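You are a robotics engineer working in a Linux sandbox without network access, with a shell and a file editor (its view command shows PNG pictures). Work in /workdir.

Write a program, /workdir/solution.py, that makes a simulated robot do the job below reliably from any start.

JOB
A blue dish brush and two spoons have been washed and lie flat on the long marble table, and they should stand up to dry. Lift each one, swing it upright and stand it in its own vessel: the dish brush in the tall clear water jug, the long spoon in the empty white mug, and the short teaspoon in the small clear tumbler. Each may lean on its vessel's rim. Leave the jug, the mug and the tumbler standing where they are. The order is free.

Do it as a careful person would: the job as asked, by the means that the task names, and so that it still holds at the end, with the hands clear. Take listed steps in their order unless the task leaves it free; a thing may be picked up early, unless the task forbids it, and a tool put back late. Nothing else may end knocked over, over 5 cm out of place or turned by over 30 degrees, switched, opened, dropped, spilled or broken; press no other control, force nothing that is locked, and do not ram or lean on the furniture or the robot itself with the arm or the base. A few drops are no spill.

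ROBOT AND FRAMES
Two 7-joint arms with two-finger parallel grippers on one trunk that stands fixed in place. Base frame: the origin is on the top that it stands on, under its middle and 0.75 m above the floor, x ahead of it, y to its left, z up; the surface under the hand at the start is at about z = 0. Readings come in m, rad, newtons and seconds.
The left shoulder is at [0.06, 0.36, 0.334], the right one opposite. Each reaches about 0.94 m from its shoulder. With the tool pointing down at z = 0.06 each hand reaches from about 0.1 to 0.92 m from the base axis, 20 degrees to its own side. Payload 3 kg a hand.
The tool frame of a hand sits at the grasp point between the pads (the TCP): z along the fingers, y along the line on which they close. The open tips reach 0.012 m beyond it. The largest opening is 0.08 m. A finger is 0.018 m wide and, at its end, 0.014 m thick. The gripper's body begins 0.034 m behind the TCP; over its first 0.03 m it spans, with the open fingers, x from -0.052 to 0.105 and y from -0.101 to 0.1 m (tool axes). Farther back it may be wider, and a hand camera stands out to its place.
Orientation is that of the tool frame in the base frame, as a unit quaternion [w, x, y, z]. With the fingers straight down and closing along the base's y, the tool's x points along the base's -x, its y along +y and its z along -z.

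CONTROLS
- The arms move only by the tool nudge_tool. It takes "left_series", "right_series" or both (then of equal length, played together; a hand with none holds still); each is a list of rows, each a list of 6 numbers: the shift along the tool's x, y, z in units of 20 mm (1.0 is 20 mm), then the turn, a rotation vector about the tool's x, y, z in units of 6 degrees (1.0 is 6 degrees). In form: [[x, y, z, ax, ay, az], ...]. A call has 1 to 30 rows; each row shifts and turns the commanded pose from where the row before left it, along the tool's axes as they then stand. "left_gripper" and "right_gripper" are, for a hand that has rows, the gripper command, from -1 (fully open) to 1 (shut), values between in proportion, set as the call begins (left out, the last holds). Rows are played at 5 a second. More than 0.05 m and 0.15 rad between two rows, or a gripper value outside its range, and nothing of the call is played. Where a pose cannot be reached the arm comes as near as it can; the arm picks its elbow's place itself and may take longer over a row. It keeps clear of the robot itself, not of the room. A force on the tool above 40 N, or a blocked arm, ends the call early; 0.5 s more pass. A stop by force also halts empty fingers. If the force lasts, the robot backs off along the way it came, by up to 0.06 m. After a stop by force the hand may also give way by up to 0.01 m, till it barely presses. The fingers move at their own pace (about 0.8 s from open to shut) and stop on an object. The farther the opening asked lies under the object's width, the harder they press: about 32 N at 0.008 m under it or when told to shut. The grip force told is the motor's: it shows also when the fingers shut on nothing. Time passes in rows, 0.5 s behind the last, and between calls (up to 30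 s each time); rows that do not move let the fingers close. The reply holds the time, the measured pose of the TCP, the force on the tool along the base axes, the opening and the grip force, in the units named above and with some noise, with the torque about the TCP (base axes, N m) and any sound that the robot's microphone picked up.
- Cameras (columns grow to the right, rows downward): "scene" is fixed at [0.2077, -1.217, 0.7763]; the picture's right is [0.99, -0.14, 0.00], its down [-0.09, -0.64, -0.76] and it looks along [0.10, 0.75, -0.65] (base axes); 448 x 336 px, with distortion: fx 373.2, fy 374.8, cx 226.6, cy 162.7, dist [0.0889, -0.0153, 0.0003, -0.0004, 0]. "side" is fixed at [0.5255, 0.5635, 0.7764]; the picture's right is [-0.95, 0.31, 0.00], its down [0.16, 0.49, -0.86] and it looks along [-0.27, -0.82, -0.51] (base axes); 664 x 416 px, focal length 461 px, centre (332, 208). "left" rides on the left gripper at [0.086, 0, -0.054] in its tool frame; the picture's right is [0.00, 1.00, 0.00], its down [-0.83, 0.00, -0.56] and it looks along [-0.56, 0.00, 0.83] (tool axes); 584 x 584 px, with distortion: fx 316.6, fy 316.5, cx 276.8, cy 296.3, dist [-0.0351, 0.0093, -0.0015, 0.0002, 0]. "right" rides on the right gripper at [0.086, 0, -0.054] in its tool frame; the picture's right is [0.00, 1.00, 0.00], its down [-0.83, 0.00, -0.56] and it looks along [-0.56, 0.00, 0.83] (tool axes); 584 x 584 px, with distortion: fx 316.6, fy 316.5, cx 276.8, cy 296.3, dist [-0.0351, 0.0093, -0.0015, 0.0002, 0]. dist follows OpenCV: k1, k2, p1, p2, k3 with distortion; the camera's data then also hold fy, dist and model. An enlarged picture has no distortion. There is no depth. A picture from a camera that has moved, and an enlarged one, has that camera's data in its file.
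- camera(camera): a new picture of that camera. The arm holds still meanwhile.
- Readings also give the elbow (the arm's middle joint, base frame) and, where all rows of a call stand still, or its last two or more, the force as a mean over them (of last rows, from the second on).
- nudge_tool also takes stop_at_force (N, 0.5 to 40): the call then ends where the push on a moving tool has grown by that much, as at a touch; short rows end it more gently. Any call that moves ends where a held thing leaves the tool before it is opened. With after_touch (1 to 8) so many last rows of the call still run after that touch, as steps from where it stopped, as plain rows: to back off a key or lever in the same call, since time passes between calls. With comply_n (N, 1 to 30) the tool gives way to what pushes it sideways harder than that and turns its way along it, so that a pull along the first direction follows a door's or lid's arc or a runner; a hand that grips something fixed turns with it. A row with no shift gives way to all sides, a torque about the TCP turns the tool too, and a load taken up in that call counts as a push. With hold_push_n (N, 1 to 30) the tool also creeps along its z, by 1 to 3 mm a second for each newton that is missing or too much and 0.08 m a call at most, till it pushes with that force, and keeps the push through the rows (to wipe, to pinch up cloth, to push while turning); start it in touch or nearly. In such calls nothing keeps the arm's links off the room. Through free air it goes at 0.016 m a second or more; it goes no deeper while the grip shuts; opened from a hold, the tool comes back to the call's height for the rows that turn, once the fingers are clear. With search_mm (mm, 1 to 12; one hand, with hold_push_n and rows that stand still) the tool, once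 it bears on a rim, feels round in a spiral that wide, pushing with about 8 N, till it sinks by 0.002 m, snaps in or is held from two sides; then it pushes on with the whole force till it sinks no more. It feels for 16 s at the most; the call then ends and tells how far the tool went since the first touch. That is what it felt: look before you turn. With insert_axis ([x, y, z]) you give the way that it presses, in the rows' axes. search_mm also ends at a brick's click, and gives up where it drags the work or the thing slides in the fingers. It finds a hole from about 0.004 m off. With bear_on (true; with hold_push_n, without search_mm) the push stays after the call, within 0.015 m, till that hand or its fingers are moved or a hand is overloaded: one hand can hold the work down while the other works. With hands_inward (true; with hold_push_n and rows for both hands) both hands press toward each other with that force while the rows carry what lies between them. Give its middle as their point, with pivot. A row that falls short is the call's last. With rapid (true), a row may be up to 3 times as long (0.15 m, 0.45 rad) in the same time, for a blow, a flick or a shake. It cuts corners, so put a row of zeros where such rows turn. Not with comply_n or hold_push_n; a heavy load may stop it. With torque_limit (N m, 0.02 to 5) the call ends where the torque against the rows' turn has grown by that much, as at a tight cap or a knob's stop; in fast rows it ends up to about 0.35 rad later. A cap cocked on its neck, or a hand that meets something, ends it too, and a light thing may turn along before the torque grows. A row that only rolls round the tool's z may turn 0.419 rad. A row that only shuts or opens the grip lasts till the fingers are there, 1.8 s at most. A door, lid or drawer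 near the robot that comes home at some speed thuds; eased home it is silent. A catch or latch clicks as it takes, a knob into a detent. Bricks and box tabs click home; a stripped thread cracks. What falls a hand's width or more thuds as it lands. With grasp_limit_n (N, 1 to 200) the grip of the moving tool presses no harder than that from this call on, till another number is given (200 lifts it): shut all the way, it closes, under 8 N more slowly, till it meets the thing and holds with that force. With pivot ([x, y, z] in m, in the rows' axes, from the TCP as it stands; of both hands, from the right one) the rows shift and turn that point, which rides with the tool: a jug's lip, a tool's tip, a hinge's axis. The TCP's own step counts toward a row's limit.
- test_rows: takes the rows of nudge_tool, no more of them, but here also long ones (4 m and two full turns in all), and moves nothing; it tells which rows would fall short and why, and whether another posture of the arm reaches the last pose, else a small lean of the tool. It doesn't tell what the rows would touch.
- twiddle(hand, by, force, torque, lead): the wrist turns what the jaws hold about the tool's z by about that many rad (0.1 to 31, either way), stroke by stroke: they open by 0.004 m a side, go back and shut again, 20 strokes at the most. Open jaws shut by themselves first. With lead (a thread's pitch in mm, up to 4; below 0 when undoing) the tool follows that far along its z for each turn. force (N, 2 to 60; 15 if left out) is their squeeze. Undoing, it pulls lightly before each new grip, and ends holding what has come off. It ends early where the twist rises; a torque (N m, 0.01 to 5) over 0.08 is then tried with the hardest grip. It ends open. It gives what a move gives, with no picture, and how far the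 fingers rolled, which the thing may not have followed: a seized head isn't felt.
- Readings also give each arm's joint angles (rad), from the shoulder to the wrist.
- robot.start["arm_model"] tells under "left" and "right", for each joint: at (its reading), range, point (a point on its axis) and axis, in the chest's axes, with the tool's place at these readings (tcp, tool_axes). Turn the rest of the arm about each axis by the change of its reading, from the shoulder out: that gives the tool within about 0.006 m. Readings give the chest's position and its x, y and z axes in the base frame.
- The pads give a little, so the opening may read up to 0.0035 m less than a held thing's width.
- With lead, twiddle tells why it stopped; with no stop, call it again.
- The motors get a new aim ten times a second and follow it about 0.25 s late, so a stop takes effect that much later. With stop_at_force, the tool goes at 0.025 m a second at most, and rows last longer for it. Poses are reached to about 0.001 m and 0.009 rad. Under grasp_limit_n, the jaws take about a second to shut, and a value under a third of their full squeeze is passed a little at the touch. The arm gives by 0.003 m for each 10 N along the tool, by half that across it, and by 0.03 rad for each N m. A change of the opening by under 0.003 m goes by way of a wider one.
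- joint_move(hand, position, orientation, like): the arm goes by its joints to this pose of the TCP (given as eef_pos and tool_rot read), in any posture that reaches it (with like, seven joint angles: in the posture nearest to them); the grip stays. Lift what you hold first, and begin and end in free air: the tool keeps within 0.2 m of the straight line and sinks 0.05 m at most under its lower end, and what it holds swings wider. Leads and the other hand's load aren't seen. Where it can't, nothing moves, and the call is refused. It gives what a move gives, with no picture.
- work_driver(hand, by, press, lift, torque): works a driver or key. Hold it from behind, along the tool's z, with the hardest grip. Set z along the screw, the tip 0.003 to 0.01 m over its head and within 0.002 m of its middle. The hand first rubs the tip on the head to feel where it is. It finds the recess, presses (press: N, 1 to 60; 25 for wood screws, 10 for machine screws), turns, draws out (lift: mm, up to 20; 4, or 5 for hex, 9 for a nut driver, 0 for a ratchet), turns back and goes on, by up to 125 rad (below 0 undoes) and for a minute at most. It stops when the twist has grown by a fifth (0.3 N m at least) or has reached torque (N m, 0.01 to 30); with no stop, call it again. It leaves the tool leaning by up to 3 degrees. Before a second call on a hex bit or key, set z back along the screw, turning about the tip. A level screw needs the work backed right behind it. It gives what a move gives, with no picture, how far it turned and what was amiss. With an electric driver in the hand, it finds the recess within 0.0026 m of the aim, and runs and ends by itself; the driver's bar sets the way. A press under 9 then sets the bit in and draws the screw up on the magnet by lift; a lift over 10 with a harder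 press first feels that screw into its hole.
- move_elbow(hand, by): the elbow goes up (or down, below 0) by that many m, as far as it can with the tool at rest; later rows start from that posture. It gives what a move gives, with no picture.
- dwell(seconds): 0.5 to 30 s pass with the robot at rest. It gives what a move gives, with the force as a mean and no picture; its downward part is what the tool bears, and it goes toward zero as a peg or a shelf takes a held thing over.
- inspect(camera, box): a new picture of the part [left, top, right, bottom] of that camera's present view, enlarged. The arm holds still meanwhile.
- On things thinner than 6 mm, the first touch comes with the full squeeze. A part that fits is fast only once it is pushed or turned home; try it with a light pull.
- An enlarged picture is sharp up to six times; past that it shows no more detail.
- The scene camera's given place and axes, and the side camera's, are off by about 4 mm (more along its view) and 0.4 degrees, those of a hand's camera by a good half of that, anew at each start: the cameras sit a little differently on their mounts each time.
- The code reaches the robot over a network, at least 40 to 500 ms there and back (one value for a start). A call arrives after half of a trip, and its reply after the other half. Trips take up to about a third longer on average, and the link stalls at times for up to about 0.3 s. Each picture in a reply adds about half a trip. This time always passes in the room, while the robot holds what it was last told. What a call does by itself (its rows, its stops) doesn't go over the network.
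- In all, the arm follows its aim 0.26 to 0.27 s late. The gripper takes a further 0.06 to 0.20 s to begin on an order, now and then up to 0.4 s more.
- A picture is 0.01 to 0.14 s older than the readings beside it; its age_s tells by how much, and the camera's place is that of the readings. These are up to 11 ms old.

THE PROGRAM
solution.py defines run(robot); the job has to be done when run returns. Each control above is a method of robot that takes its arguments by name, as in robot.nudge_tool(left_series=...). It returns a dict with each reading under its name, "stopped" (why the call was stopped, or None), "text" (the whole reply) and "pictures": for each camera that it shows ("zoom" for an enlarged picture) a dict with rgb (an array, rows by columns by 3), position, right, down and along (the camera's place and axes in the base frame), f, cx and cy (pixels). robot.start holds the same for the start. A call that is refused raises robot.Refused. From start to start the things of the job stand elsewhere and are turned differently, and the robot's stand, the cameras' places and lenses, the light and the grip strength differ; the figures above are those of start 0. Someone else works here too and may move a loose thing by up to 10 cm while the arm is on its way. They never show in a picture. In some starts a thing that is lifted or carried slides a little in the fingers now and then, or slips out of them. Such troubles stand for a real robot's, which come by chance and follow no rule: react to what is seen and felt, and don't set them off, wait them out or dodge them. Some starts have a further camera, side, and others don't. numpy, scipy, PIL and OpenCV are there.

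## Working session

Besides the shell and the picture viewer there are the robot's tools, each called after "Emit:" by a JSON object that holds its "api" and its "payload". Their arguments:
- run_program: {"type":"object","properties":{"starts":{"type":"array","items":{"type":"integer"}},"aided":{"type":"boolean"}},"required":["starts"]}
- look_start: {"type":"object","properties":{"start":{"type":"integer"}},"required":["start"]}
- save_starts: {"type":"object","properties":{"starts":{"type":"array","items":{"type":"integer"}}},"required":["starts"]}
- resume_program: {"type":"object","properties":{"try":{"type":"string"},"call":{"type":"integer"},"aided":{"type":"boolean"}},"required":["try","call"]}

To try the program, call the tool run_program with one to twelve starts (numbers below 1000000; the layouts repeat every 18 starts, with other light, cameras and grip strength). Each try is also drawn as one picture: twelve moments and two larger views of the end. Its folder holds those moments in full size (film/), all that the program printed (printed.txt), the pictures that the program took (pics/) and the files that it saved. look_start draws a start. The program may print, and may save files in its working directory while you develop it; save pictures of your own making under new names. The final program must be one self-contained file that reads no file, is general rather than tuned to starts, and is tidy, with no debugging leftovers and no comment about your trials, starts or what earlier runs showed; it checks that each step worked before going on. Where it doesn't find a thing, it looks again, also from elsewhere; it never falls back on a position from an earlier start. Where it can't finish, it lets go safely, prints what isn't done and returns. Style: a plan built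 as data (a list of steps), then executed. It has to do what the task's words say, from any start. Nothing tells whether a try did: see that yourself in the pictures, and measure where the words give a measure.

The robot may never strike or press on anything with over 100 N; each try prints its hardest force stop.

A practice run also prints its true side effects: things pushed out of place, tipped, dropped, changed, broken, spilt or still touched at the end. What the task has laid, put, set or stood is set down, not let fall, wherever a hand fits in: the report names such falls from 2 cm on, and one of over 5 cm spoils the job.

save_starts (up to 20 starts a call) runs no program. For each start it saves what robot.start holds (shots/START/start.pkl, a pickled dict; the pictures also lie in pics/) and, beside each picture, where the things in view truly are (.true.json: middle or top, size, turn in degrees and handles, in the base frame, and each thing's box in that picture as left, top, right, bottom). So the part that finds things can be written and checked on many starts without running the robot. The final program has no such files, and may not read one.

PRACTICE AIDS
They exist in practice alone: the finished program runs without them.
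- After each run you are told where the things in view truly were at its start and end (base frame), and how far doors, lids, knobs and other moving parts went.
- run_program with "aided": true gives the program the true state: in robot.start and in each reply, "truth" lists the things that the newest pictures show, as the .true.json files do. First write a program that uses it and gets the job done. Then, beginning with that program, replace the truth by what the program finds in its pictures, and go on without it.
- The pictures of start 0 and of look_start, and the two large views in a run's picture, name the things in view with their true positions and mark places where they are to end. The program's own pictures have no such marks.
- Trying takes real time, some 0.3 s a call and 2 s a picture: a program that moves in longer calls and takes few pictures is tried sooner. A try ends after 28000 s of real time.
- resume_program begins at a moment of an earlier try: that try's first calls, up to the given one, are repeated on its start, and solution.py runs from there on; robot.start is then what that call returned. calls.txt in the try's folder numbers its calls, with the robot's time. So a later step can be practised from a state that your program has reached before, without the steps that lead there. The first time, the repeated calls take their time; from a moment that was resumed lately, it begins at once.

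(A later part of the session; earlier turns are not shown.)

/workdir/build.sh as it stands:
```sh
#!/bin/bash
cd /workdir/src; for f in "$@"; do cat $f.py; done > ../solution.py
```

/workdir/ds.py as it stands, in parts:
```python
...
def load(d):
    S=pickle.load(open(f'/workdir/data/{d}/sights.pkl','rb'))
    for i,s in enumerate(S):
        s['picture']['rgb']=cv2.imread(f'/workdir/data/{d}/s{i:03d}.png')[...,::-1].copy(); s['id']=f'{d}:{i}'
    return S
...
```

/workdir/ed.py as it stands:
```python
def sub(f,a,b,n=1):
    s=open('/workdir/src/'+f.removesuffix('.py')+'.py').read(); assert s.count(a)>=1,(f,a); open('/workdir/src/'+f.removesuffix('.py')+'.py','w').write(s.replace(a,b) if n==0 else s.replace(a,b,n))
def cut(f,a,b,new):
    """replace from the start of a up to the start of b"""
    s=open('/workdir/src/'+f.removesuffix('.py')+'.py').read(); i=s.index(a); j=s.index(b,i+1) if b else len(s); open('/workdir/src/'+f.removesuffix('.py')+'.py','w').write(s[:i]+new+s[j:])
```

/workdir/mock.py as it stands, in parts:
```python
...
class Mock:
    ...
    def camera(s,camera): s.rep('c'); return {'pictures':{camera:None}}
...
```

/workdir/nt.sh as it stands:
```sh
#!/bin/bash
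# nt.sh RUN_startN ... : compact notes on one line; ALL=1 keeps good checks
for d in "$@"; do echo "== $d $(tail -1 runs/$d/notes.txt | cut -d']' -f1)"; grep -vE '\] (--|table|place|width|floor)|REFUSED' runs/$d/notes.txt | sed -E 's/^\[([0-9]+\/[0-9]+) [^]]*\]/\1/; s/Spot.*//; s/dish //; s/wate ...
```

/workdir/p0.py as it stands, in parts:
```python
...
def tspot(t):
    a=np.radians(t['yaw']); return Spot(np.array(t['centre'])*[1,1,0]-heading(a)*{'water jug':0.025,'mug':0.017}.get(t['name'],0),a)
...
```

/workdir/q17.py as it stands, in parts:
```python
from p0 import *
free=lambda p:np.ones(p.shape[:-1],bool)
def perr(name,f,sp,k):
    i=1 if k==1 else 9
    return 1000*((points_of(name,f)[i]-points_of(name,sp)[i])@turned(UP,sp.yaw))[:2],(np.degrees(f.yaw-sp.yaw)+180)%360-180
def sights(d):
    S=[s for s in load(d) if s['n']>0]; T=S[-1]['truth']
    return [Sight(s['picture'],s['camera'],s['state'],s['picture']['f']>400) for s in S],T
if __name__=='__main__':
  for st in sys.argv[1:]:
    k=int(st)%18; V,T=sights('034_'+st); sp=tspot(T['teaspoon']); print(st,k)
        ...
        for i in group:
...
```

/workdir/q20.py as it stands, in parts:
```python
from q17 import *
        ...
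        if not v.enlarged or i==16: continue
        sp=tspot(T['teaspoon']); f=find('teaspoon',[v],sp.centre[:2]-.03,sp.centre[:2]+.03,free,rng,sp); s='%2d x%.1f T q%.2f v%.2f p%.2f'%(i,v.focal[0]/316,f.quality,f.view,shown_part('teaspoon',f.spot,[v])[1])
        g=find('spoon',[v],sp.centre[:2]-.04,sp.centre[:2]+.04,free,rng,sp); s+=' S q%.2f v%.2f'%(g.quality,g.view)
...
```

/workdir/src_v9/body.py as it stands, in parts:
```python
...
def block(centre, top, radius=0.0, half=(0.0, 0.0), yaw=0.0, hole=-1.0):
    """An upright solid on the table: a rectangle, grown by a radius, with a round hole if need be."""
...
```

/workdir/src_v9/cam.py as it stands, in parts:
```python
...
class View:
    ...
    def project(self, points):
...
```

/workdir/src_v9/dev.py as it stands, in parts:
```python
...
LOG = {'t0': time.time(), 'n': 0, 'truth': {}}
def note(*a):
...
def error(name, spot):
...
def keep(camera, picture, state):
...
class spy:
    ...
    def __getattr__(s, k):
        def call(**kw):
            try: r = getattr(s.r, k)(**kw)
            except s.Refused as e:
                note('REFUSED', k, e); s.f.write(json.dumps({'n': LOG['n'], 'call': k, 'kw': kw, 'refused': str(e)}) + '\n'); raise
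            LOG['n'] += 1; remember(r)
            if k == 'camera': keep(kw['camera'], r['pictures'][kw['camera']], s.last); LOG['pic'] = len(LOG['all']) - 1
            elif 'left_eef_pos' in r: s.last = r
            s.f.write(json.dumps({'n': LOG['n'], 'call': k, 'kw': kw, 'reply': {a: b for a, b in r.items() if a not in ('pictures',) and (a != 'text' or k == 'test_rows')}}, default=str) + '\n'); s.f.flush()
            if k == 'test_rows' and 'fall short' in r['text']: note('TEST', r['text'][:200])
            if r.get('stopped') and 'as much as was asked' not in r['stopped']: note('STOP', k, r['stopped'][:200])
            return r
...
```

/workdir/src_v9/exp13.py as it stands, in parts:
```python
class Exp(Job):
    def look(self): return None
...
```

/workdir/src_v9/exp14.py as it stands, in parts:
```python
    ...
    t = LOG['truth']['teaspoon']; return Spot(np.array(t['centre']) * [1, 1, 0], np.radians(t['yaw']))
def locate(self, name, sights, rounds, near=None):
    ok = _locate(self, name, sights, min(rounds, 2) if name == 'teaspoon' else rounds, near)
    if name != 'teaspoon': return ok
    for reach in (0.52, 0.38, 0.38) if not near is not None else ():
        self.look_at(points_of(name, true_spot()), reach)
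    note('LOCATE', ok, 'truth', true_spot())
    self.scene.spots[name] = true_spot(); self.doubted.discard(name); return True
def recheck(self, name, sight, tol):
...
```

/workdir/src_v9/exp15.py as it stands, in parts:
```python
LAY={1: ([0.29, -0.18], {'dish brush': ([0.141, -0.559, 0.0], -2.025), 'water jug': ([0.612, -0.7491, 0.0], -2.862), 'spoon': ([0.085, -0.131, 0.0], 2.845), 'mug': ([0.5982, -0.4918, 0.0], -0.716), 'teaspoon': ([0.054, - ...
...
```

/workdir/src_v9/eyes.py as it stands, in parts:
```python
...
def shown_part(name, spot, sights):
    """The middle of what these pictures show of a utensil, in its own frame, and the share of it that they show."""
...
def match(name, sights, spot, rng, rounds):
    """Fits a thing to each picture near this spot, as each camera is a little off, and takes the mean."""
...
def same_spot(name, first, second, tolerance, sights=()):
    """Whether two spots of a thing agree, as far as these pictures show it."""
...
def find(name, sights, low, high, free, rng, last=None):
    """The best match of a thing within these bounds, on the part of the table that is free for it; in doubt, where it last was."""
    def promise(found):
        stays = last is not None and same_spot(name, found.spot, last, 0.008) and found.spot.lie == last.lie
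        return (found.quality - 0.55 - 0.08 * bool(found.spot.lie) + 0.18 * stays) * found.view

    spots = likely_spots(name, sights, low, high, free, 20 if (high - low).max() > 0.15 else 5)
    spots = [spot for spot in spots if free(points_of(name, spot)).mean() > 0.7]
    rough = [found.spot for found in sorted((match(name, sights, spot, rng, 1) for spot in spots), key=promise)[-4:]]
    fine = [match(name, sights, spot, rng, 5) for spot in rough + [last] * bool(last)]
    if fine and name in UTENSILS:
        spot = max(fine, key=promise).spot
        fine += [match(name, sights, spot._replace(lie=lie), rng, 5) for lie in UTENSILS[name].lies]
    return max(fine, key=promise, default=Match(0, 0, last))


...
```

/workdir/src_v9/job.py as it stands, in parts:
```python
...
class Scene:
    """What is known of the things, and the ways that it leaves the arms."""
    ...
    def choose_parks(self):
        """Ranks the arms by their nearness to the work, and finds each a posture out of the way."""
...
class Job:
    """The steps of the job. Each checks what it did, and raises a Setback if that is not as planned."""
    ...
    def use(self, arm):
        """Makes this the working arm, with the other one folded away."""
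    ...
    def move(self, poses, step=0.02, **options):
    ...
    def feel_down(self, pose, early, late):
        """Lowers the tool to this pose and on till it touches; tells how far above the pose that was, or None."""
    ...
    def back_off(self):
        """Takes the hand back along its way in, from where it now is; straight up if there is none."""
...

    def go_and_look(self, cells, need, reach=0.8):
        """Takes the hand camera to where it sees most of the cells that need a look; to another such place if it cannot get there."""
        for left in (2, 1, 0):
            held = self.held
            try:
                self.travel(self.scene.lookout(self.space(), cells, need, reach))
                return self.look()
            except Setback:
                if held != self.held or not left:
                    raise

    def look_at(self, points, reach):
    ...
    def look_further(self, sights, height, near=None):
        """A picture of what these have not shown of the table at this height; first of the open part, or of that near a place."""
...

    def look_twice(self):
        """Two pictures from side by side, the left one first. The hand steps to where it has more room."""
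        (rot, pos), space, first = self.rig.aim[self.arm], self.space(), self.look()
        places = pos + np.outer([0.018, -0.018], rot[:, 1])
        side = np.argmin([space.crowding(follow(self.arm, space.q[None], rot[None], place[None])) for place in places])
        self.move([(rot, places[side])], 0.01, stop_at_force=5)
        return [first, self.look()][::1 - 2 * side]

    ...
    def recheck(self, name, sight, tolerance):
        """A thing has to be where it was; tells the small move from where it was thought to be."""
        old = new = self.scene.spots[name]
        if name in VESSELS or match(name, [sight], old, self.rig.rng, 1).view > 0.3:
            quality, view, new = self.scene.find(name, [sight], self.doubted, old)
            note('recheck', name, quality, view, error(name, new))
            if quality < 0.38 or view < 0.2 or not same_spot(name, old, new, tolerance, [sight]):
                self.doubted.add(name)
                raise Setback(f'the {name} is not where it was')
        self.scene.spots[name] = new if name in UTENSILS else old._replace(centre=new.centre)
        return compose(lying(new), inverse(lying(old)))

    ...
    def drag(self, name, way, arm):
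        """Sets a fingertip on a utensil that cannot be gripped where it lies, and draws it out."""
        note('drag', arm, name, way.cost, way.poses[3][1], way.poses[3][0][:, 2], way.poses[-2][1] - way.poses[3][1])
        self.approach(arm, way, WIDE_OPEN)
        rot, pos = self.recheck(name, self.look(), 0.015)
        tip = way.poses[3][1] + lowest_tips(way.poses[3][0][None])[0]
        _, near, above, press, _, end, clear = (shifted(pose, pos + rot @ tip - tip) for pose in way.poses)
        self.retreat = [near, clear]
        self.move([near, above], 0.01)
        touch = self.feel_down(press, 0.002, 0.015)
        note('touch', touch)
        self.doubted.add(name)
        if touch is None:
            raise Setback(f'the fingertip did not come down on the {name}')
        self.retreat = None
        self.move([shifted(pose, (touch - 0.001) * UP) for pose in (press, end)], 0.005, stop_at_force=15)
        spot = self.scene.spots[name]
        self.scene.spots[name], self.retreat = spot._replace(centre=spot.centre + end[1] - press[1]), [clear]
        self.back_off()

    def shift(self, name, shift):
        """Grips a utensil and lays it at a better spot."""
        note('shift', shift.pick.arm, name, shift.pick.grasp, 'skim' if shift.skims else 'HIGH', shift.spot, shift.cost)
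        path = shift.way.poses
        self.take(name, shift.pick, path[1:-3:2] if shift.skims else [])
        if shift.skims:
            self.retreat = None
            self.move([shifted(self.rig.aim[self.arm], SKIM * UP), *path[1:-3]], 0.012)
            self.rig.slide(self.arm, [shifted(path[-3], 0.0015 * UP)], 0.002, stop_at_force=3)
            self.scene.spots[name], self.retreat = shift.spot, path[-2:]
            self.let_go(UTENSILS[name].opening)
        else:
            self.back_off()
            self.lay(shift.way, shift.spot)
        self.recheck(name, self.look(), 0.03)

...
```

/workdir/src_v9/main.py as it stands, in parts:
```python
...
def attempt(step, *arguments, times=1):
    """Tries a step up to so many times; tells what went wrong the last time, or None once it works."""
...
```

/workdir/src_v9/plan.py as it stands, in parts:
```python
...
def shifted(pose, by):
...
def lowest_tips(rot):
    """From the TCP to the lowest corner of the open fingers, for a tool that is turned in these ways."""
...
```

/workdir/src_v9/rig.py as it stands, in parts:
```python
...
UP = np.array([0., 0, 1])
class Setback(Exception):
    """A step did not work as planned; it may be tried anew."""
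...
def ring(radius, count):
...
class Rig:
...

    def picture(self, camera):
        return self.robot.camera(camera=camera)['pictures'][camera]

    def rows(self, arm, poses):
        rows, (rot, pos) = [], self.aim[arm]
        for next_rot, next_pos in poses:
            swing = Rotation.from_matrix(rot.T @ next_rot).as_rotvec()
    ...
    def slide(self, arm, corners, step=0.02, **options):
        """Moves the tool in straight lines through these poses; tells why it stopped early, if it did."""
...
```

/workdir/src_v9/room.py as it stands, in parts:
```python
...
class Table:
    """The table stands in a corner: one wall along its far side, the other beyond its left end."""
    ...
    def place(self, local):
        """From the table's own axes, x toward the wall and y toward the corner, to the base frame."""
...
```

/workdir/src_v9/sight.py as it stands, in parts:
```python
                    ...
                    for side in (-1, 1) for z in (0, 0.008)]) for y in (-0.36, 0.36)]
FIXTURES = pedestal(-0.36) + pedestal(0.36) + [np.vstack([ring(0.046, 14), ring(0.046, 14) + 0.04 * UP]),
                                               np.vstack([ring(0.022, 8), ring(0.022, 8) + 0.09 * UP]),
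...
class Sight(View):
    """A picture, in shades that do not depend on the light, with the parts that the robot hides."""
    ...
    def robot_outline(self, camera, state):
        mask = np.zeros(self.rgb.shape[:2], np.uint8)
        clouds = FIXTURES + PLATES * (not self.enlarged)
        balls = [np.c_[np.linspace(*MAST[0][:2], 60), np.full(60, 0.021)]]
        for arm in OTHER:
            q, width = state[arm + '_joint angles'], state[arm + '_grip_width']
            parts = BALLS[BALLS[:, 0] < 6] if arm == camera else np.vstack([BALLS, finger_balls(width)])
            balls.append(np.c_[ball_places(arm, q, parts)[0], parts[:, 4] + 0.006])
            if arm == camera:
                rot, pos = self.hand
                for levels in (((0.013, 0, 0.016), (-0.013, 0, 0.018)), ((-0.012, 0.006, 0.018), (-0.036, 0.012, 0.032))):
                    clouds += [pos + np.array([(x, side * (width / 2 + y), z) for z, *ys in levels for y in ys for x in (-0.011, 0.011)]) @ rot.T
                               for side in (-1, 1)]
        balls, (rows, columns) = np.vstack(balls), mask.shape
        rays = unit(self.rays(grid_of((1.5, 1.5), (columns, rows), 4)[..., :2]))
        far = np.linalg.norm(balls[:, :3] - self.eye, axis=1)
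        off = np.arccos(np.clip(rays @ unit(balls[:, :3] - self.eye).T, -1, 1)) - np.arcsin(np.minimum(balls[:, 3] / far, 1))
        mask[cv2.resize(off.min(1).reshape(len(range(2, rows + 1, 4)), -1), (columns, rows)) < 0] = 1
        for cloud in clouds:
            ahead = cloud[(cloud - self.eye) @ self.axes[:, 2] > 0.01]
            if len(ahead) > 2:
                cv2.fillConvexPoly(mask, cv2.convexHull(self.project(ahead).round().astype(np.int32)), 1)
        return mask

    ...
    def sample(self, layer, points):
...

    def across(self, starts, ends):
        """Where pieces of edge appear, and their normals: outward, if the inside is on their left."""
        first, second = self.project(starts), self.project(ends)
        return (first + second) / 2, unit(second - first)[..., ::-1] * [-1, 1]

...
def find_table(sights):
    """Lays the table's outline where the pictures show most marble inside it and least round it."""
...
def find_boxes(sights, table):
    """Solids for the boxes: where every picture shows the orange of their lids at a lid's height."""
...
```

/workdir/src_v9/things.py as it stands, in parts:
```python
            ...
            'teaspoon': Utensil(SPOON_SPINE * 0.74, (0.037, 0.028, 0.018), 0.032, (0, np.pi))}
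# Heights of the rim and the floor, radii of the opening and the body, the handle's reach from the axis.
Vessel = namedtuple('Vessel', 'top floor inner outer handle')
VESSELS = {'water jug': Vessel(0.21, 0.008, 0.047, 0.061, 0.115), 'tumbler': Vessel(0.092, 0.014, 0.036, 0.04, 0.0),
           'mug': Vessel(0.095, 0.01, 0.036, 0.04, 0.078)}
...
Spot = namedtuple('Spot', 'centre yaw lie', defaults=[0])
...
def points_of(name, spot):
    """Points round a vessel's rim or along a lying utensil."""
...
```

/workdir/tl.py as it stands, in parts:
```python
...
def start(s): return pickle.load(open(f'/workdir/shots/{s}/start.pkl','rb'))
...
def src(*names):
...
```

View /tmp/a.png

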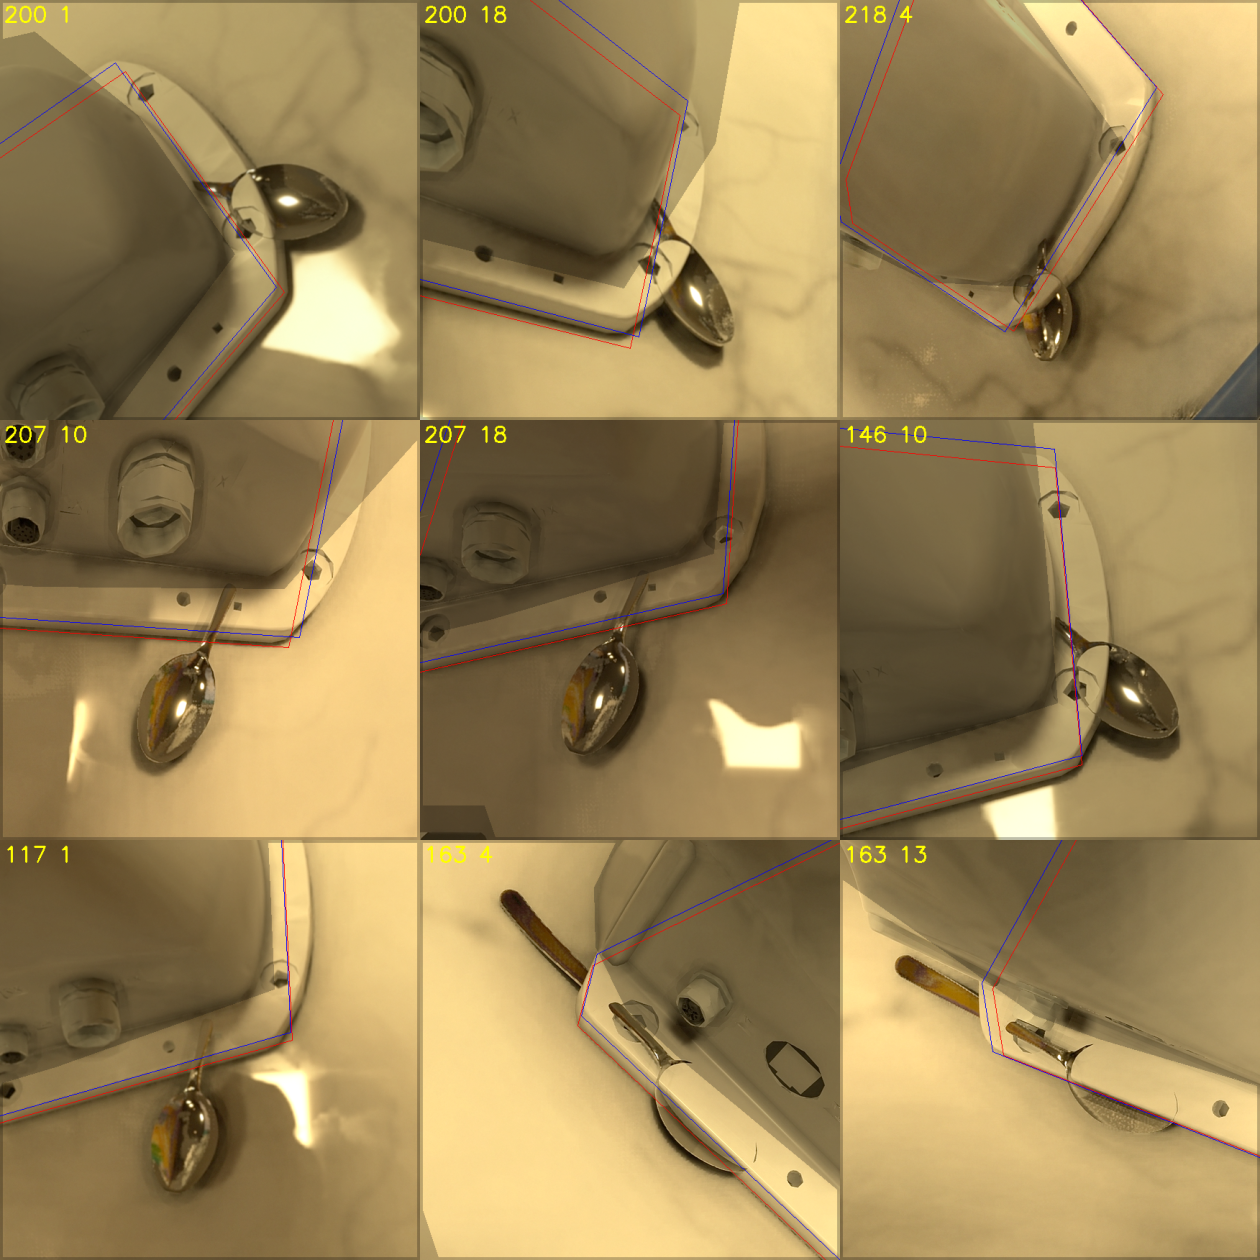

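```bash
cd /workdir && cat > /tmp/e.py <<'E'
from ed import *
sub('sight','''FIXTURES = pedestal''','''PLATE_SIDES = [np.array([(x, y + side * (half + out), z) for x, half in ((-0.079, 0.067), (0.063, 0.095))
                         for out in (-0.004, 0.003) for z in (0, 0.008)]) for y in (-0.36, 0.36) for side in (-1, 1)]
FIXTURES = pedestal''')
sub('sight','FIXTURES + PLATES * (not self.enlarged)','FIXTURES + (PLATE_SIDES if self.enlarged else PLATES)')
E
cat ed.py; cp /tmp/e.py e_.py; python3 e_.py; export OMP_NUM_THREADS=1; sed -i "s/s='%2d x%.1f T q%.2f v%.2f p%.2f'%(i,v.focal\[0\]\/316,f.quality,f.view,shown_part('teaspoon',f.spot,\[v\])\[1\])/e,y=perr('teaspoon',f.spot,sp,k); s='%2d x%.1f T q%.2f v%.2f e%3.0f %3.0f %3.0f'%(i,v.focal[0]\/316,f.quality,f.view,*e,y)/; /g=find('spoon'/d" q20.py; (timeout 500 python3 q20.py 200 207 163 > /tmp/o1 2>&1 &) ; timeout 500 python3 q20.py 218 117 181 > /tmp/o2 2>&1; sleep 15; paste /tmp/o1 /tmp/o2
```

```text
def sub(f,a,b,n=1):
    s=open('/workdir/src/'+f.removesuffix('.py')+'.py').read(); assert s.count(a)>=1,(f,a); open('/workdir/src/'+f.removesuffix('.py')+'.py','w').write(s.replace(a,b) if n==0 else s.replace(a,b,n))
def cut(f,a,b,new):
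    """replace from the start of a up to the start of b"""
    s=open('/workdir/src/'+f.removesuffix('.py')+'.py').read(); i=s.index(a); j=s.index(b,i+1) if b else len(s); open('/workdir/src/'+f.removesuffix('.py')+'.py','w').write(s[:i]+new+s[j:])
200 2  1 x3.2 T q0.76 v0.78 e  4   3   1  F q0.53 v0.21	218 2  1 x3.2 T q0.82 v0.73 e -1   1   2  F q0.35 v0.72
200 2  2 x5.4 T q0.88 v0.78 e  5   3   0  F q0.62 v0.30	218 2  2 x5.4 T q0.84 v0.74 e -1   0   1  F q0.66 v0.38
200 2  4 x2.1 T q0.57 v0.62 e -0   1  -1  F q0.63 v0.62	218 2  4 x2.2 T q0.63 v0.62 e  2  -1  -0  F q0.68 v0.59
200 2  5 x4.6 T q0.61 v0.57 e -1   1  -2  F q0.54 v0.33	218 2  5 x4.6 T q0.58 v0.77 e  2  -0   1  F q0.78 v0.36
200 2  7 x3.6 T q0.61 v0.42 e  1  -7  -4  F q0.53 v0.22	218 2  7 x3.6 T q0.74 v0.65 e  2   2  -1  F q0.49 v0.52
200 2  8 x5.8 T q0.65 v0.42 e  2  -7  -4  F q0.59 v0.31	218 2  8 x5.8 T q0.77 v0.65 e  2   2   1  F q0.57 v0.27
200 2 10 x2.7 T q0.85 v0.90 e  1   3   1  F q0.44 v0.33	218 2 10 x2.7 T q0.86 v0.90 e -1   1   0  F q-0.00 v0.13
200 2 11 x4.4 T q0.84 v0.90 e  1   4   1  F q0.56 v0.23	218 2 11 x4.4 T q0.82 v0.90 e -1   0  -0  F q0.76 v0.33
200 2 13 x2.7 T q0.72 v0.82 e  6  -5   0  F q0.61 v0.23	218 2 13 x2.7 T q0.78 v0.87 e  0   3  -1  F q0.72 v0.55
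200 2 14 x4.2 T q0.78 v0.82 e  6  -5  -1  F q0.68 v0.38	218 2 14 x4.2 T q0.84 v0.87 e  1   3  -0  F q0.62 v0.25
200 2 18 x2.8 T q0.70 v0.73 e -2   3   4  F q0.50 v0.23	218 2 18 x2.8 T q0.69 v0.79 e  1  -0   0  F q0.59 v0.32
200 2 19 x5.5 T q0.72 v0.73 e -3   3   1  F q0.00 v0.10	218 2 19 x5.4 T q0.73 v0.79 e  0   0   1  F q0.21 v0.12
200 2 21 x2.8 T q0.77 v0.70 e -1  -1   0  F q0.00 v0.10	218 2 21 x2.7 T q0.80 v0.70 e  0   0   1  F q0.00 v0.10
207 9  1 x2.5 T q0.76 v0.88 e  0   0   0  F q0.50 v0.38	117 9  1 x3.1 T q0.62 v0.75 e  1  -2   0  F q0.65 v0.30
207 9  2 x5.3 T q0.76 v0.82 e -0   0  -0  F q0.00 v0.10	117 9  2 x5.8 T q0.70 v0.71 e  1  -2   1  F q0.00 v0.10
207 9  4 x2.2 T q0.70 v0.96 e -2   1   1  F q0.73 v0.36	117 9  4 x2.1 T q0.62 v0.96 e  3  -2  -1  F q0.00 v0.10
207 9  5 x3.9 T q0.70 v0.90 e -2   1   2  F q0.29 v0.18	117 9  5 x4.2 T q0.68 v0.90 e  1  -2  -0  F q0.00 v0.10
207 9  7 x3.4 T q0.78 v0.65 e -2   0   1  F q0.53 v0.27	117 9  7 x3.6 T q0.72 v0.79 e  1  -1   1  F q0.00 v0.10
207 9  8 x5.8 T q0.74 v0.61 e -1   0   0  F q0.00 v0.10	117 9  8 x5.8 T q0.71 v0.79 e  2  -2   2  F q0.00 v0.10
207 9 10 x2.0 T q0.94 v0.90 e  0  -0   2  F q0.57 v0.28	117 9 10 x2.8 T q0.59 v0.88 e  1  -0   2  F q0.44 v0.23
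207 9 11 x3.7 T q0.96 v0.85 e -2   1   2  F q0.00 v0.10	117 9 11 x4.4 T q0.59 v0.84 e  2  -1   1  F q0.59 v0.23
207 9 13 x2.6 T q0.87 v0.86 e -2   1   2  F q0.55 v0.24	117 9 13 x3.7 T q0.73 v0.81 e  1  -1   0  F q0.62 v0.23
207 9 14 x4.8 T q0.89 v0.81 e -1  -0  -0  F q0.00 v0.10	117 9 14 x5.8 T q0.76 v0.77 e  2  -1   0  F q0.00 v0.10
207 9 18 x2.2 T q0.91 v0.85 e -0  -1   1  F q0.44 v0.33	117 9 18 x2.4 T q0.79 v0.85 e  2  -2   0  F q0.00 v0.10
207 9 19 x3.9 T q0.92 v0.80 e  0  -1   2  F q0.00 v0.10	117 9 19 x4.4 T q0.82 v0.85 e  2  -2  -0  F q0.42 v0.28
207 9 21 x2.5 T q0.70 v0.90 e -1   1   3  F q0.00 v0.10	117 9 21 x2.7 T q0.60 v0.90 e  1  -2   0  F q0.25 v0.26
163 1  1 x3.0 T q0.61 v0.92 e  1   3  -1  F q0.00 v0.10	181 1  1 x2.9 T q0.54 v0.95 e  0  -3  -0  F q0.46 v0.20
163 1  2 x5.0 T q0.60 v0.59 e -2   3  -2  F q-0.00 v0.12	181 1  2 x5.6 T q0.56 v0.52 e -0  -3   0  F q0.57 v0.36
163 1  4 x3.1 T q0.81 v0.94 e -0  -0  -1  F q0.00 v0.10	181 1  4 x1.8 T q0.72 v1.06 e  2   1  -2  F q0.00 v0.10
163 1  5 x5.8 T q0.79 v0.71 e -1   0  -2  F q0.00 v0.10	181 1  5 x3.4 T q0.84 v0.70 e  2   1  -1  F q0.00 v0.10
163 1  7 x3.3 T q0.66 v1.09 e -1   3  -1  F q0.43 v0.24	181 1  7 x2.6 T q0.65 v0.84 e -0  -0   1  F q0.00 v0.10
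163 1  8 x5.5 T q0.69 v0.61 e -0   2  -2  F q0.00 v0.10	181 1  8 x5.7 T q0.72 v0.56 e  1   0   1  F q0.00 v0.12
163 1 10 x2.5 T q0.76 v0.90 e -3   2  -0  F q0.46 v0.27	181 1 10 x1.9 T q0.68 v1.21 e  3  -1  -1  F q0.02 v0.20
163 1 11 x4.7 T q0.81 v0.76 e -2   2   0  F q-0.03 v0.12	181 1 11 x3.9 T q0.72 v0.59 e  3  -2  -2  F q0.69 v0.26
163 1 13 x3.3 T q0.61 v1.10 e -1   1  -1  F q0.65 v0.33	181 1 13 x2.5 T q0.54 v1.12 e  4  -2  -1  F q0.03 v0.20
163 1 14 x5.7 T q0.77 v0.63 e -2   1   1  F q0.66 v0.31	181 1 14 x4.7 T q0.53 v0.58 e  3  -3   2  F q0.72 v0.25
163 1 18 x1.7 T q0.62 v0.90 e -2   1  -1  F q0.00 v0.10	181 1 18 x1.7 T q0.71 v0.64 e  1  -4  -1  F q0.00 v0.10
163 1 19 x3.3 T q0.65 v0.64 e -1   1  -2  F q0.00 v0.10	181 1 19 x3.3 T q0.78 v0.54 e  2  -3  -1  F q0.68 v0.20
163 1 21 x2.7 T q0.70 v0.70 e -1   1  -0  F q0.00 v0.10	181 1 21 x2.8 T q0.85 v0.54 e  3  -3  -1  F q0.00 v0.10
```

```bash
cd /workdir && cat ds.py; cat > q23.py <<'E'
from q17 import *
globals().update(src('kin','cam','body','rig','things','plan','room','sight','shapes','eyes','dev','job'))
class R: rng=rng
for d in sys.argv[1:]:
    S=load(d); k=int(d[4:])%18; S0=[s for s in S if 'survey' in s['why'] and 'look' in s['why']]; V=[Sight(s['picture'],s['camera'],s['state']) for s in S0]; T=S0[-1]['truth']
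    if 'teaspoon' not in T: print(d,'no truth'); continue
    sc=Scene(R); sc.table=find_table([Sight(s['picture'],s['camera'],s['state']) for s in S if s['n']==0]+V[:7]); sc.clutter=[*find_boxes(V[:7],sc.table),block(sc.table.place([0.16, Table.OPEN + 0.22]), 0.27, 0, (0.22, 0.22))]
    sc.spots={n:tspot(t) for n,t in T.items()}; sp=sc.spots['teaspoon']
    for n in (12,14,16):
        if n>len(V): break
        t=match('teaspoon',V[:n],sp,rng,5); out='%s L%d n%d true q%.2f v%.2f |'%(d,k,n,t.quality,t.view); ref=[]
        for _ in range(3):
            g=sc.find('teaspoon',V[:n],set(),refuted=ref)
            if not g.spot: break
            e,y=perr('teaspoon',g.spot,sp,k); out+=' q%.2f v%.2f e%.0f %.0f y%.0f |'%(g.quality,g.view,*e,y); ref.append(g.spot)
        print(out,flush=True)
E
export OMP_NUM_THREADS=1; (timeout 550 python3 q23.py 033_207 033_200 033_199 > /tmp/o1 2>&1 &) ; timeout 550 python3 q23.py 033_218 030_117 033_217 033_210 > /tmp/o2 2>&1; sleep 5; cat /tmp/o1 /tmp/o2
```

```text
from tl import *
def load(d):
    S=pickle.load(open(f'/workdir/data/{d}/sights.pkl','rb'))
    for i,s in enumerate(S):
        s['picture']['rgb']=cv2.imread(f'/workdir/data/{d}/s{i:03d}.png')[...,::-1].copy(); s['id']=f'{d}:{i}'
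    return S
def label(im,t):
    im=np.ascontiguousarray(im); cv2.putText(im,t,(4,22),0,0.7,(0,255,255),2); return im
def bright(im): return np.clip((im/np.percentile(im,99))**0.75*255,0,255).astype(np.uint8)
033_207 L9 n12 true q0.75 v2.21 | q0.76 v2.22 e-1 1 y-2 | q0.46 v0.35 e-34 6 y115 | q0.50 v0.76 e-188 -20 y93 |
033_207 L9 n14 true q0.73 v2.84 | q0.73 v2.85 e-2 2 y-3 | q0.49 v0.68 e-190 -21 y94 | q0.44 v0.40 e-32 4 y114 |
033_207 L9 n16 true q0.78 v3.16 | q0.77 v3.16 e-2 1 y-1 | q0.48 v0.68 e-190 -21 y94 | q0.38 v0.48 e-32 4 y114 |
033_200 L2 n12 true q1.01 v1.39 | q0.00 v0.10 e-664 299 y-141 | q1.00 v1.36 e1 -0 y0 | q0.56 v2.90 e-403 401 y-111 |
033_200 L2 n14 true q1.04 v1.53 | q1.05 v1.55 e2 -1 y7 | q0.55 v2.90 e-403 401 y-111 | q0.53 v2.93 e-374 530 y-30 |
033_200 L2 n16 true q1.07 v1.77 | q1.07 v1.76 e1 -2 y12 | q0.54 v3.52 e-403 402 y-112 | q0.52 v2.98 e-374 530 y-30 |
033_199 L1 n12 true q0.75 v1.17 | q0.80 v1.10 e4 -2 y-1 | q0.50 v0.67 e175 -414 y90 | q0.52 v1.05 e189 -183 y-98 |
033_218 L2 n12 true q1.00 v1.35 | q1.03 v1.40 e5 2 y13 | q0.00 v0.10 e-600 317 y-117 | q0.79 v1.47 e8 6 y-23 |
030_117 L9 n12 true q0.52 v2.28 | q0.00 v0.10 e-531 -70 y103 | q0.49 v2.25 e-382 333 y11 | q0.52 v2.44 e-501 59 y-59 |
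030_117 L9 n14 true q0.60 v3.17 | q0.63 v3.32 e5 2 y-1 | q0.00 v0.10 e-531 -70 y103 | q0.49 v2.25 e-382 333 y11 |
033_217 L1 n12 true q0.81 v1.31 | q0.80 v1.34 e2 1 y-4 | q0.53 v0.56 e189 -216 y-97 | q0.00 v0.10 e200 -292 y152 |
033_217 L1 n14 true q0.82 v1.71 | q0.67 v2.87 e-271 -375 y96 | q0.84 v1.69 e1 2 y-3 | q0.52 v0.86 e188 -216 y-97 |
033_217 L1 n16 true q0.83 v1.87 | q0.73 v4.34 e-271 -372 y96 | q0.84 v1.86 e1 2 y-2 | q0.54 v1.30 e189 -195 y-98 |
033_210 L12 n12 true q0.76 v2.76 | q0.77 v2.81 e-4 -4 y-1 | q0.61 v2.94 e-336 -408 y-152 | q0.77 v0.98 e-77 -249 y163 |
```

```bash
cd /workdir && cat > e_.py <<'E'
from ed import *
sub('eyes','''    rough = [found.spot for found in sorted((match(name, sights, spot, rng, 1) for spot in spots), key=promise)[-4:]]
    fine = [match(name, sights, spot, rng, 5) for spot in rough + [last] * bool(last)]
''','''    rough = sorted((match(name, sights, spot, rng, 1) for spot in spots), key=lambda found: (found.quality - 0.4) * found.view)
    fine = [match(name, sights, spot, rng, 5) for spot in [found.spot for found in rough if found.view > 0.12][-5:] + [last] * bool(last)]
''')
sub('rig','''    def picture(self, camera):
        return self.robot.camera(camera=camera)['pictures'][camera]
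''','''    def picture(self, camera):
        return self.robot.camera(camera=camera)['pictures'][camera]

    def enlargement(self, camera, box):
        return self.robot.inspect(camera=camera, box=box)['pictures']['zoom']
''')
sub('sight','''    def across(self, starts, ends):''','''    def box_round(self, points):
        """A square of the picture round those of these points that it shows; None if that is not worth enlarging."""
        pixels = self.project(points[self.sample(self.shown, points) > 0, None] + ring(0.036, 8)).reshape(-1, 2)
        half = max(np.ptp(pixels, axis=0).max() / 2, 50) if len(pixels) else np.inf
        if half > 200:
            return None
        middle = np.clip((pixels.min(0) + pixels.max(0)) / 2, half, len(self.rgb) - 1 - half)
        return np.r_[middle - half, middle + half].round().astype(int).tolist()

    def across(self, starts, ends):''')
sub('job','''    def go_and_look(self''','''    def closer(self, name, sight, spot):
        """An enlarged picture of a spoon that this one shows faintly or only in part; else this one."""
        box = name in SPOONS and sight.box_round(points_of(name, spot))
        if box and (shown_part(name, spot, [sight])[1] < 0.7 or match(name, [sight], spot, self.rig.rng, 4).quality < 0.8):
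            return Sight(self.rig.enlargement(self.arm, box), self.arm, self.rig.state, enlarged=True)
        return sight

    def go_and_look(self''')
cut('job','    def locate(self','    def look_twice','''    def confirm(self, name, guess, sights, reaches):
        """The spot on which a guess and a look from close by agree, or two such looks; None if there is none."""
        for reach in reaches:
            sights.append(self.look_at(points_of(name, guess.spot), reach))
            sight = self.closer(name, sights[-1], guess.spot)
            found = self.scene.find(name, [sight], self.doubted, guess.spot)
            note('close', name, sight.enlarged, found.quality, found.view, error(name, found.spot))
            if found.quality < 0.52 or found.view < (0.45 if sight.enlarged else 0.3):
                break
            if guess.quality + found.quality > (1.3 if sight.enlarged else 1.55) and same_spot(name, guess.spot, found.spot, 0.012, [sight]):
                return found.spot
            if not sight.enlarged:
                break
            guess = found
        return None

    def locate(self, name, sights, rounds, near=None):
        """Finds a thing in these pictures or in further ones, and makes sure of it; tells whether it did."""
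        refuted = []
        for turn in range(rounds):
            if turn or not sights:
                sights.append(self.look_further(sights, 0.8 * VESSELS[name].top if name in VESSELS else 0, near))
            guess = self.scene.find(name, sights[-16:], self.doubted, refuted=refuted)
            note('guess', name, guess.quality, guess.view, error(name, guess.spot))
            if guess.quality > (0.5 if turn > 1 and name in SPOONS else 0.62):
                if spot := self.confirm(name, guess, sights, np.roll((0.52, 0.38), turn)):
                    self.scene.spots[name] = spot
                    self.doubted.discard(name)
                    return True
                if guess.quality < 0.75:
                    refuted.append(guess.spot)
        return False

''')
sub('job','''        old = new = self.scene.spots[name]
        if name in VESSELS''','''        old = new = self.scene.spots[name]
        sight = self.closer(name, sight, old)
        if name in VESSELS''')
sub('job',"note('recheck', name, quality","note('recheck', name, sight.enlarged, quality")
sub('things',"# Heights of the rim","SPOONS = ('spoon', 'teaspoon')\n# Heights of the rim")
sub('dev',"            elif 'left_eef_pos'","            elif k == 'inspect': keep(kw['camera'], r['pictures']['zoom'], s.last); LOG['pic'] = len(LOG['all']) - 1\n            elif 'left_eef_pos'")
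E
python3 e_.py; W=130 N=200 ./nt.sh 033_start200 | grep -n -i -A6 "drag" | head -70
```

```text
2:64/13 close jug .62 .93 e 5 1 -8|83/19 guess tsp .96 1.57 e 3 14 -14|88/20 close tsp .85 .81 e 19 17 -25 lie 180/0|94/21 guess tsp .34 .17 e -329 189 -128|97/22 guess tsp .94 1.57 e 7 15 -15|104/23 close tsp .67 .38 e 11 15 -16|104/23 drag left tsp 9.09 [-0.14  .42   .04] [-0.23 -0.85 -0.45] [0.06 .14 .   ]|113/24 recheck tsp .84 .35 e 6 11 -18|117/24 touch -0.00|118/24 !! the left hand did not get through: in row 4 the force on the tool changed by as much as was asked|120/24 !! the left hand did not get through: it fell short|126/25 guess tsp .89 .41 e 266 -80 -90|130/26 close tsp .24 1.42 e 264 -44 0|147/29 guess tsp .79 .75 e 5 -21 18|157/30 close tsp .42 .38 e 4 -17 21|160/31 guess tsp .65 .41 e 36 708 137|169/32 close tsp .50 1.39 e 44 731 130|178/33 guess tsp .56 .21 e -329 210 177|183/34 guess tsp .65 1.58 e -269 488 -119|187/35 close tsp .65 1.5 e -260 491 57|187/35 !! the tsp is not to be found|188/35 shift left spoon (0.77, .05, -0.17, 1.0, .0) skim |201/36 recheck spoon .92 1.11 e 9 -1 0|205/37 recheck spoon .76 1.16 e 8 -1 -0|211/38 shift left spoon (0.37, .07, -0.17, 1.0, .0) skim |214/38 TEST left hand would fall short: row 6 (row 6: the arm would meet the robot's body; short by .00 m and .0 rad; another post|214/38 !! the left hand cannot follow its way|215/38 shift right spoon (1.02, .05, .34, -1.0, .0) skim |241/40 recheck spoon .47 1.5 e -1 -2 0|247/41 lift left spoon (0.6, .04, .78, 1.0, .0) 3.54|270/44 recheck spoon 1.04 1.37 e 8 -0 1|273/45 seat spoon 1 1.06 [40. 29. -1. -0.] e 4 0 3|278/46 seat spoon 1 .73 [43. 31. -1. -0.] e 0 -0 5|281/47 seat spoon 2 .49 [43. 28. -1. -0.] e 2 -1 2|296/50 stands spoon 503|301/51 guess tsp .80 .27 e 2 -16 13|303/52 close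 tsp .94 .38 e -0 -15 12|303/52 !! there is no room to lift the tsp|304/52 !! the brush is better left till there is more room|305/52 !! there is no room to lift the tsp|306/52 shift left brush (0.94, .09, .57, 1.0, .0) HIGH |335/55 shift left brush (2.04, .05, .78, 1.0, .0) skim |340/56 recheck brush .81 1.5 e 9 -3 1|344/57 recheck brush .91 .77 e 8 -3 0|350/58 recheck brush .81 1.5 e 9 -3 0|350/58 lift left brush (0.0, .02, .78, 1.0, .0) 2.16|365/62 seat brush 1 1.03 [34. 46.  .  1.] e 3 -1 2|376/63 seat brush 1 .68 [36. 46. -0.  .] e 1 -1 2|376/63 recheck jug .86 .44 e 8 -9 -2|379/64 seat brush 2 .74 [36. 45.  .  .] e 2 -1 1|384/65 recheck jug .75 .40 e 7 -8 167|393/67 stands brush 60|393/67 !! the brush is not seen in the jug|394/67 drag left tsp 8.07 [-0.14  .40  .04] [-0.11 -0.89 -0.42] [0.06 .14 .   ]|405/67 TEST left hand would fall short: row 5, 6, 7 (row 5: the arm would meet the robot's body; short by .00 m and .0 rad; anothe|405/67 !! the left hand cannot follow its way|406/67 drag left tsp 8.08 [-0.05  .44  .02] [ .47 -0.74 -0.46] [0.   .16 .  ]|417/67 TEST left hand would fall short: row 6, 7 (row 6: the arm would meet the robot's body; short by .01 m and .0 rad; another p|417/67 !! the left hand cannot follow its way|418/67 drag left tsp 9.03 [-0.14  .4    .03] [ .01 -0.81 -0.58] [0.06 .14 .   ]|425/67 TEST left hand would fall short: row 5, 6, 7 (row 5: the arm would meet the robot's body; short by .00 m and .0 rad; anothe|425/67 !! the left hand cannot follow its way|426/67 drag left tsp 9.39 [-0.14  .40  .04] [ .04 -0.90 -0.43] [0.06 .14 .   ]|442/67 TEST left hand would fall short: row 5, 6, 7 (row 5: the arm would meet the robot's body; short by .00 m and .0 rad; anothe|442/67 !! the left hand cannot follow its way|446/69 stands brush 0|452/71 stands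 brush 542|452/71 !! the brush stands already|
```

```bash
cd /workdir && cat > e_.py <<'E'
from ed import *
cut('job','        rot, pos = self.recheck(name, self.look(), 0.015)\n        tip','    def shift(self','''        poses = way.poses
        for stage in (1, 2):
            rot, pos = self.recheck(name, self.look(), 0.015)
            tip = poses[3][1] + lowest_tips(poses[3][0][None])[0]
            poses = _, near, _, press, _, end, clear = [shifted(pose, pos + rot @ tip - tip) for pose in poses]
            self.retreat = [near, clear]
            self.move([poses[stage]], 0.01)
        touch = self.feel_down(press, 0.002, 0.015)
        note('touch', touch)
        self.doubted.add(name)
        if touch is None:
            raise Setback(f'the fingertip did not come down on the {name}')
        self.rig.slide(arm, [shifted(pose, (touch - 0.001) * UP) for pose in (press, end)], 0.005, stop_at_force=15)
        spot, moved = self.scene.spots[name], (self.rig.aim[arm][1] - press[1]) * [1, 1, 0]
        note('dragged', moved, self.rig.state['stopped'])
        self.scene.spots[name] = spot._replace(centre=spot.centre + moved)
        self.retreat = [shifted(press, moved + 0.015 * UP + 0.15 * (end[1] - press[1] - moved)), clear]
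        self.back_off()

''')
E
python3 e_.py; head -2 src/exp15.py > src/exp16.py; cat >> src/exp16.py <<'E'
def run(robot):
    job = Job(spy(robot)); sc = job.scene
    k = min(LAY, key=lambda k: sum(np.linalg.norm(np.subtract(LAY[k][1][n][0], t['centre'])[:2]) for n, t in LOG['truth'].items()))
    sc.table = t = Table(LAY[k][0]); sc.spots = {n: Spot(np.array(c), y) for n, (c, y) in LAY[k][1].items()}
    sc.clutter = [block(t.place([0.12,-0.02]),0.095,0,(0.116,0.066),np.radians(-93)),block(t.place([0.295,0.05]),0.095,0,(0.116,0.066),np.radians(-88)), block(t.place([0.16,0.5]),0.27,0,(0.22,0.22))]
    sc.choose_parks(); job.use(sc.arms[0]); job.rig.rng = np.random.default_rng(int(abs(robot.start['left_force'][0]) * 100))
    job.doubted = {'teaspoon'}; job.put_off['teaspoon'] = 5
    for _ in range(4):
        if not attempt(job.make_room, 'teaspoon', 'tumbler'):
            note('READY'); break
        attempt(job.recover, None, times=3)
E
./build.sh kin cam body rig things plan room sight shapes eyes dev job main exp16; python3 -c "import solution"
```

```text
(no output)
```

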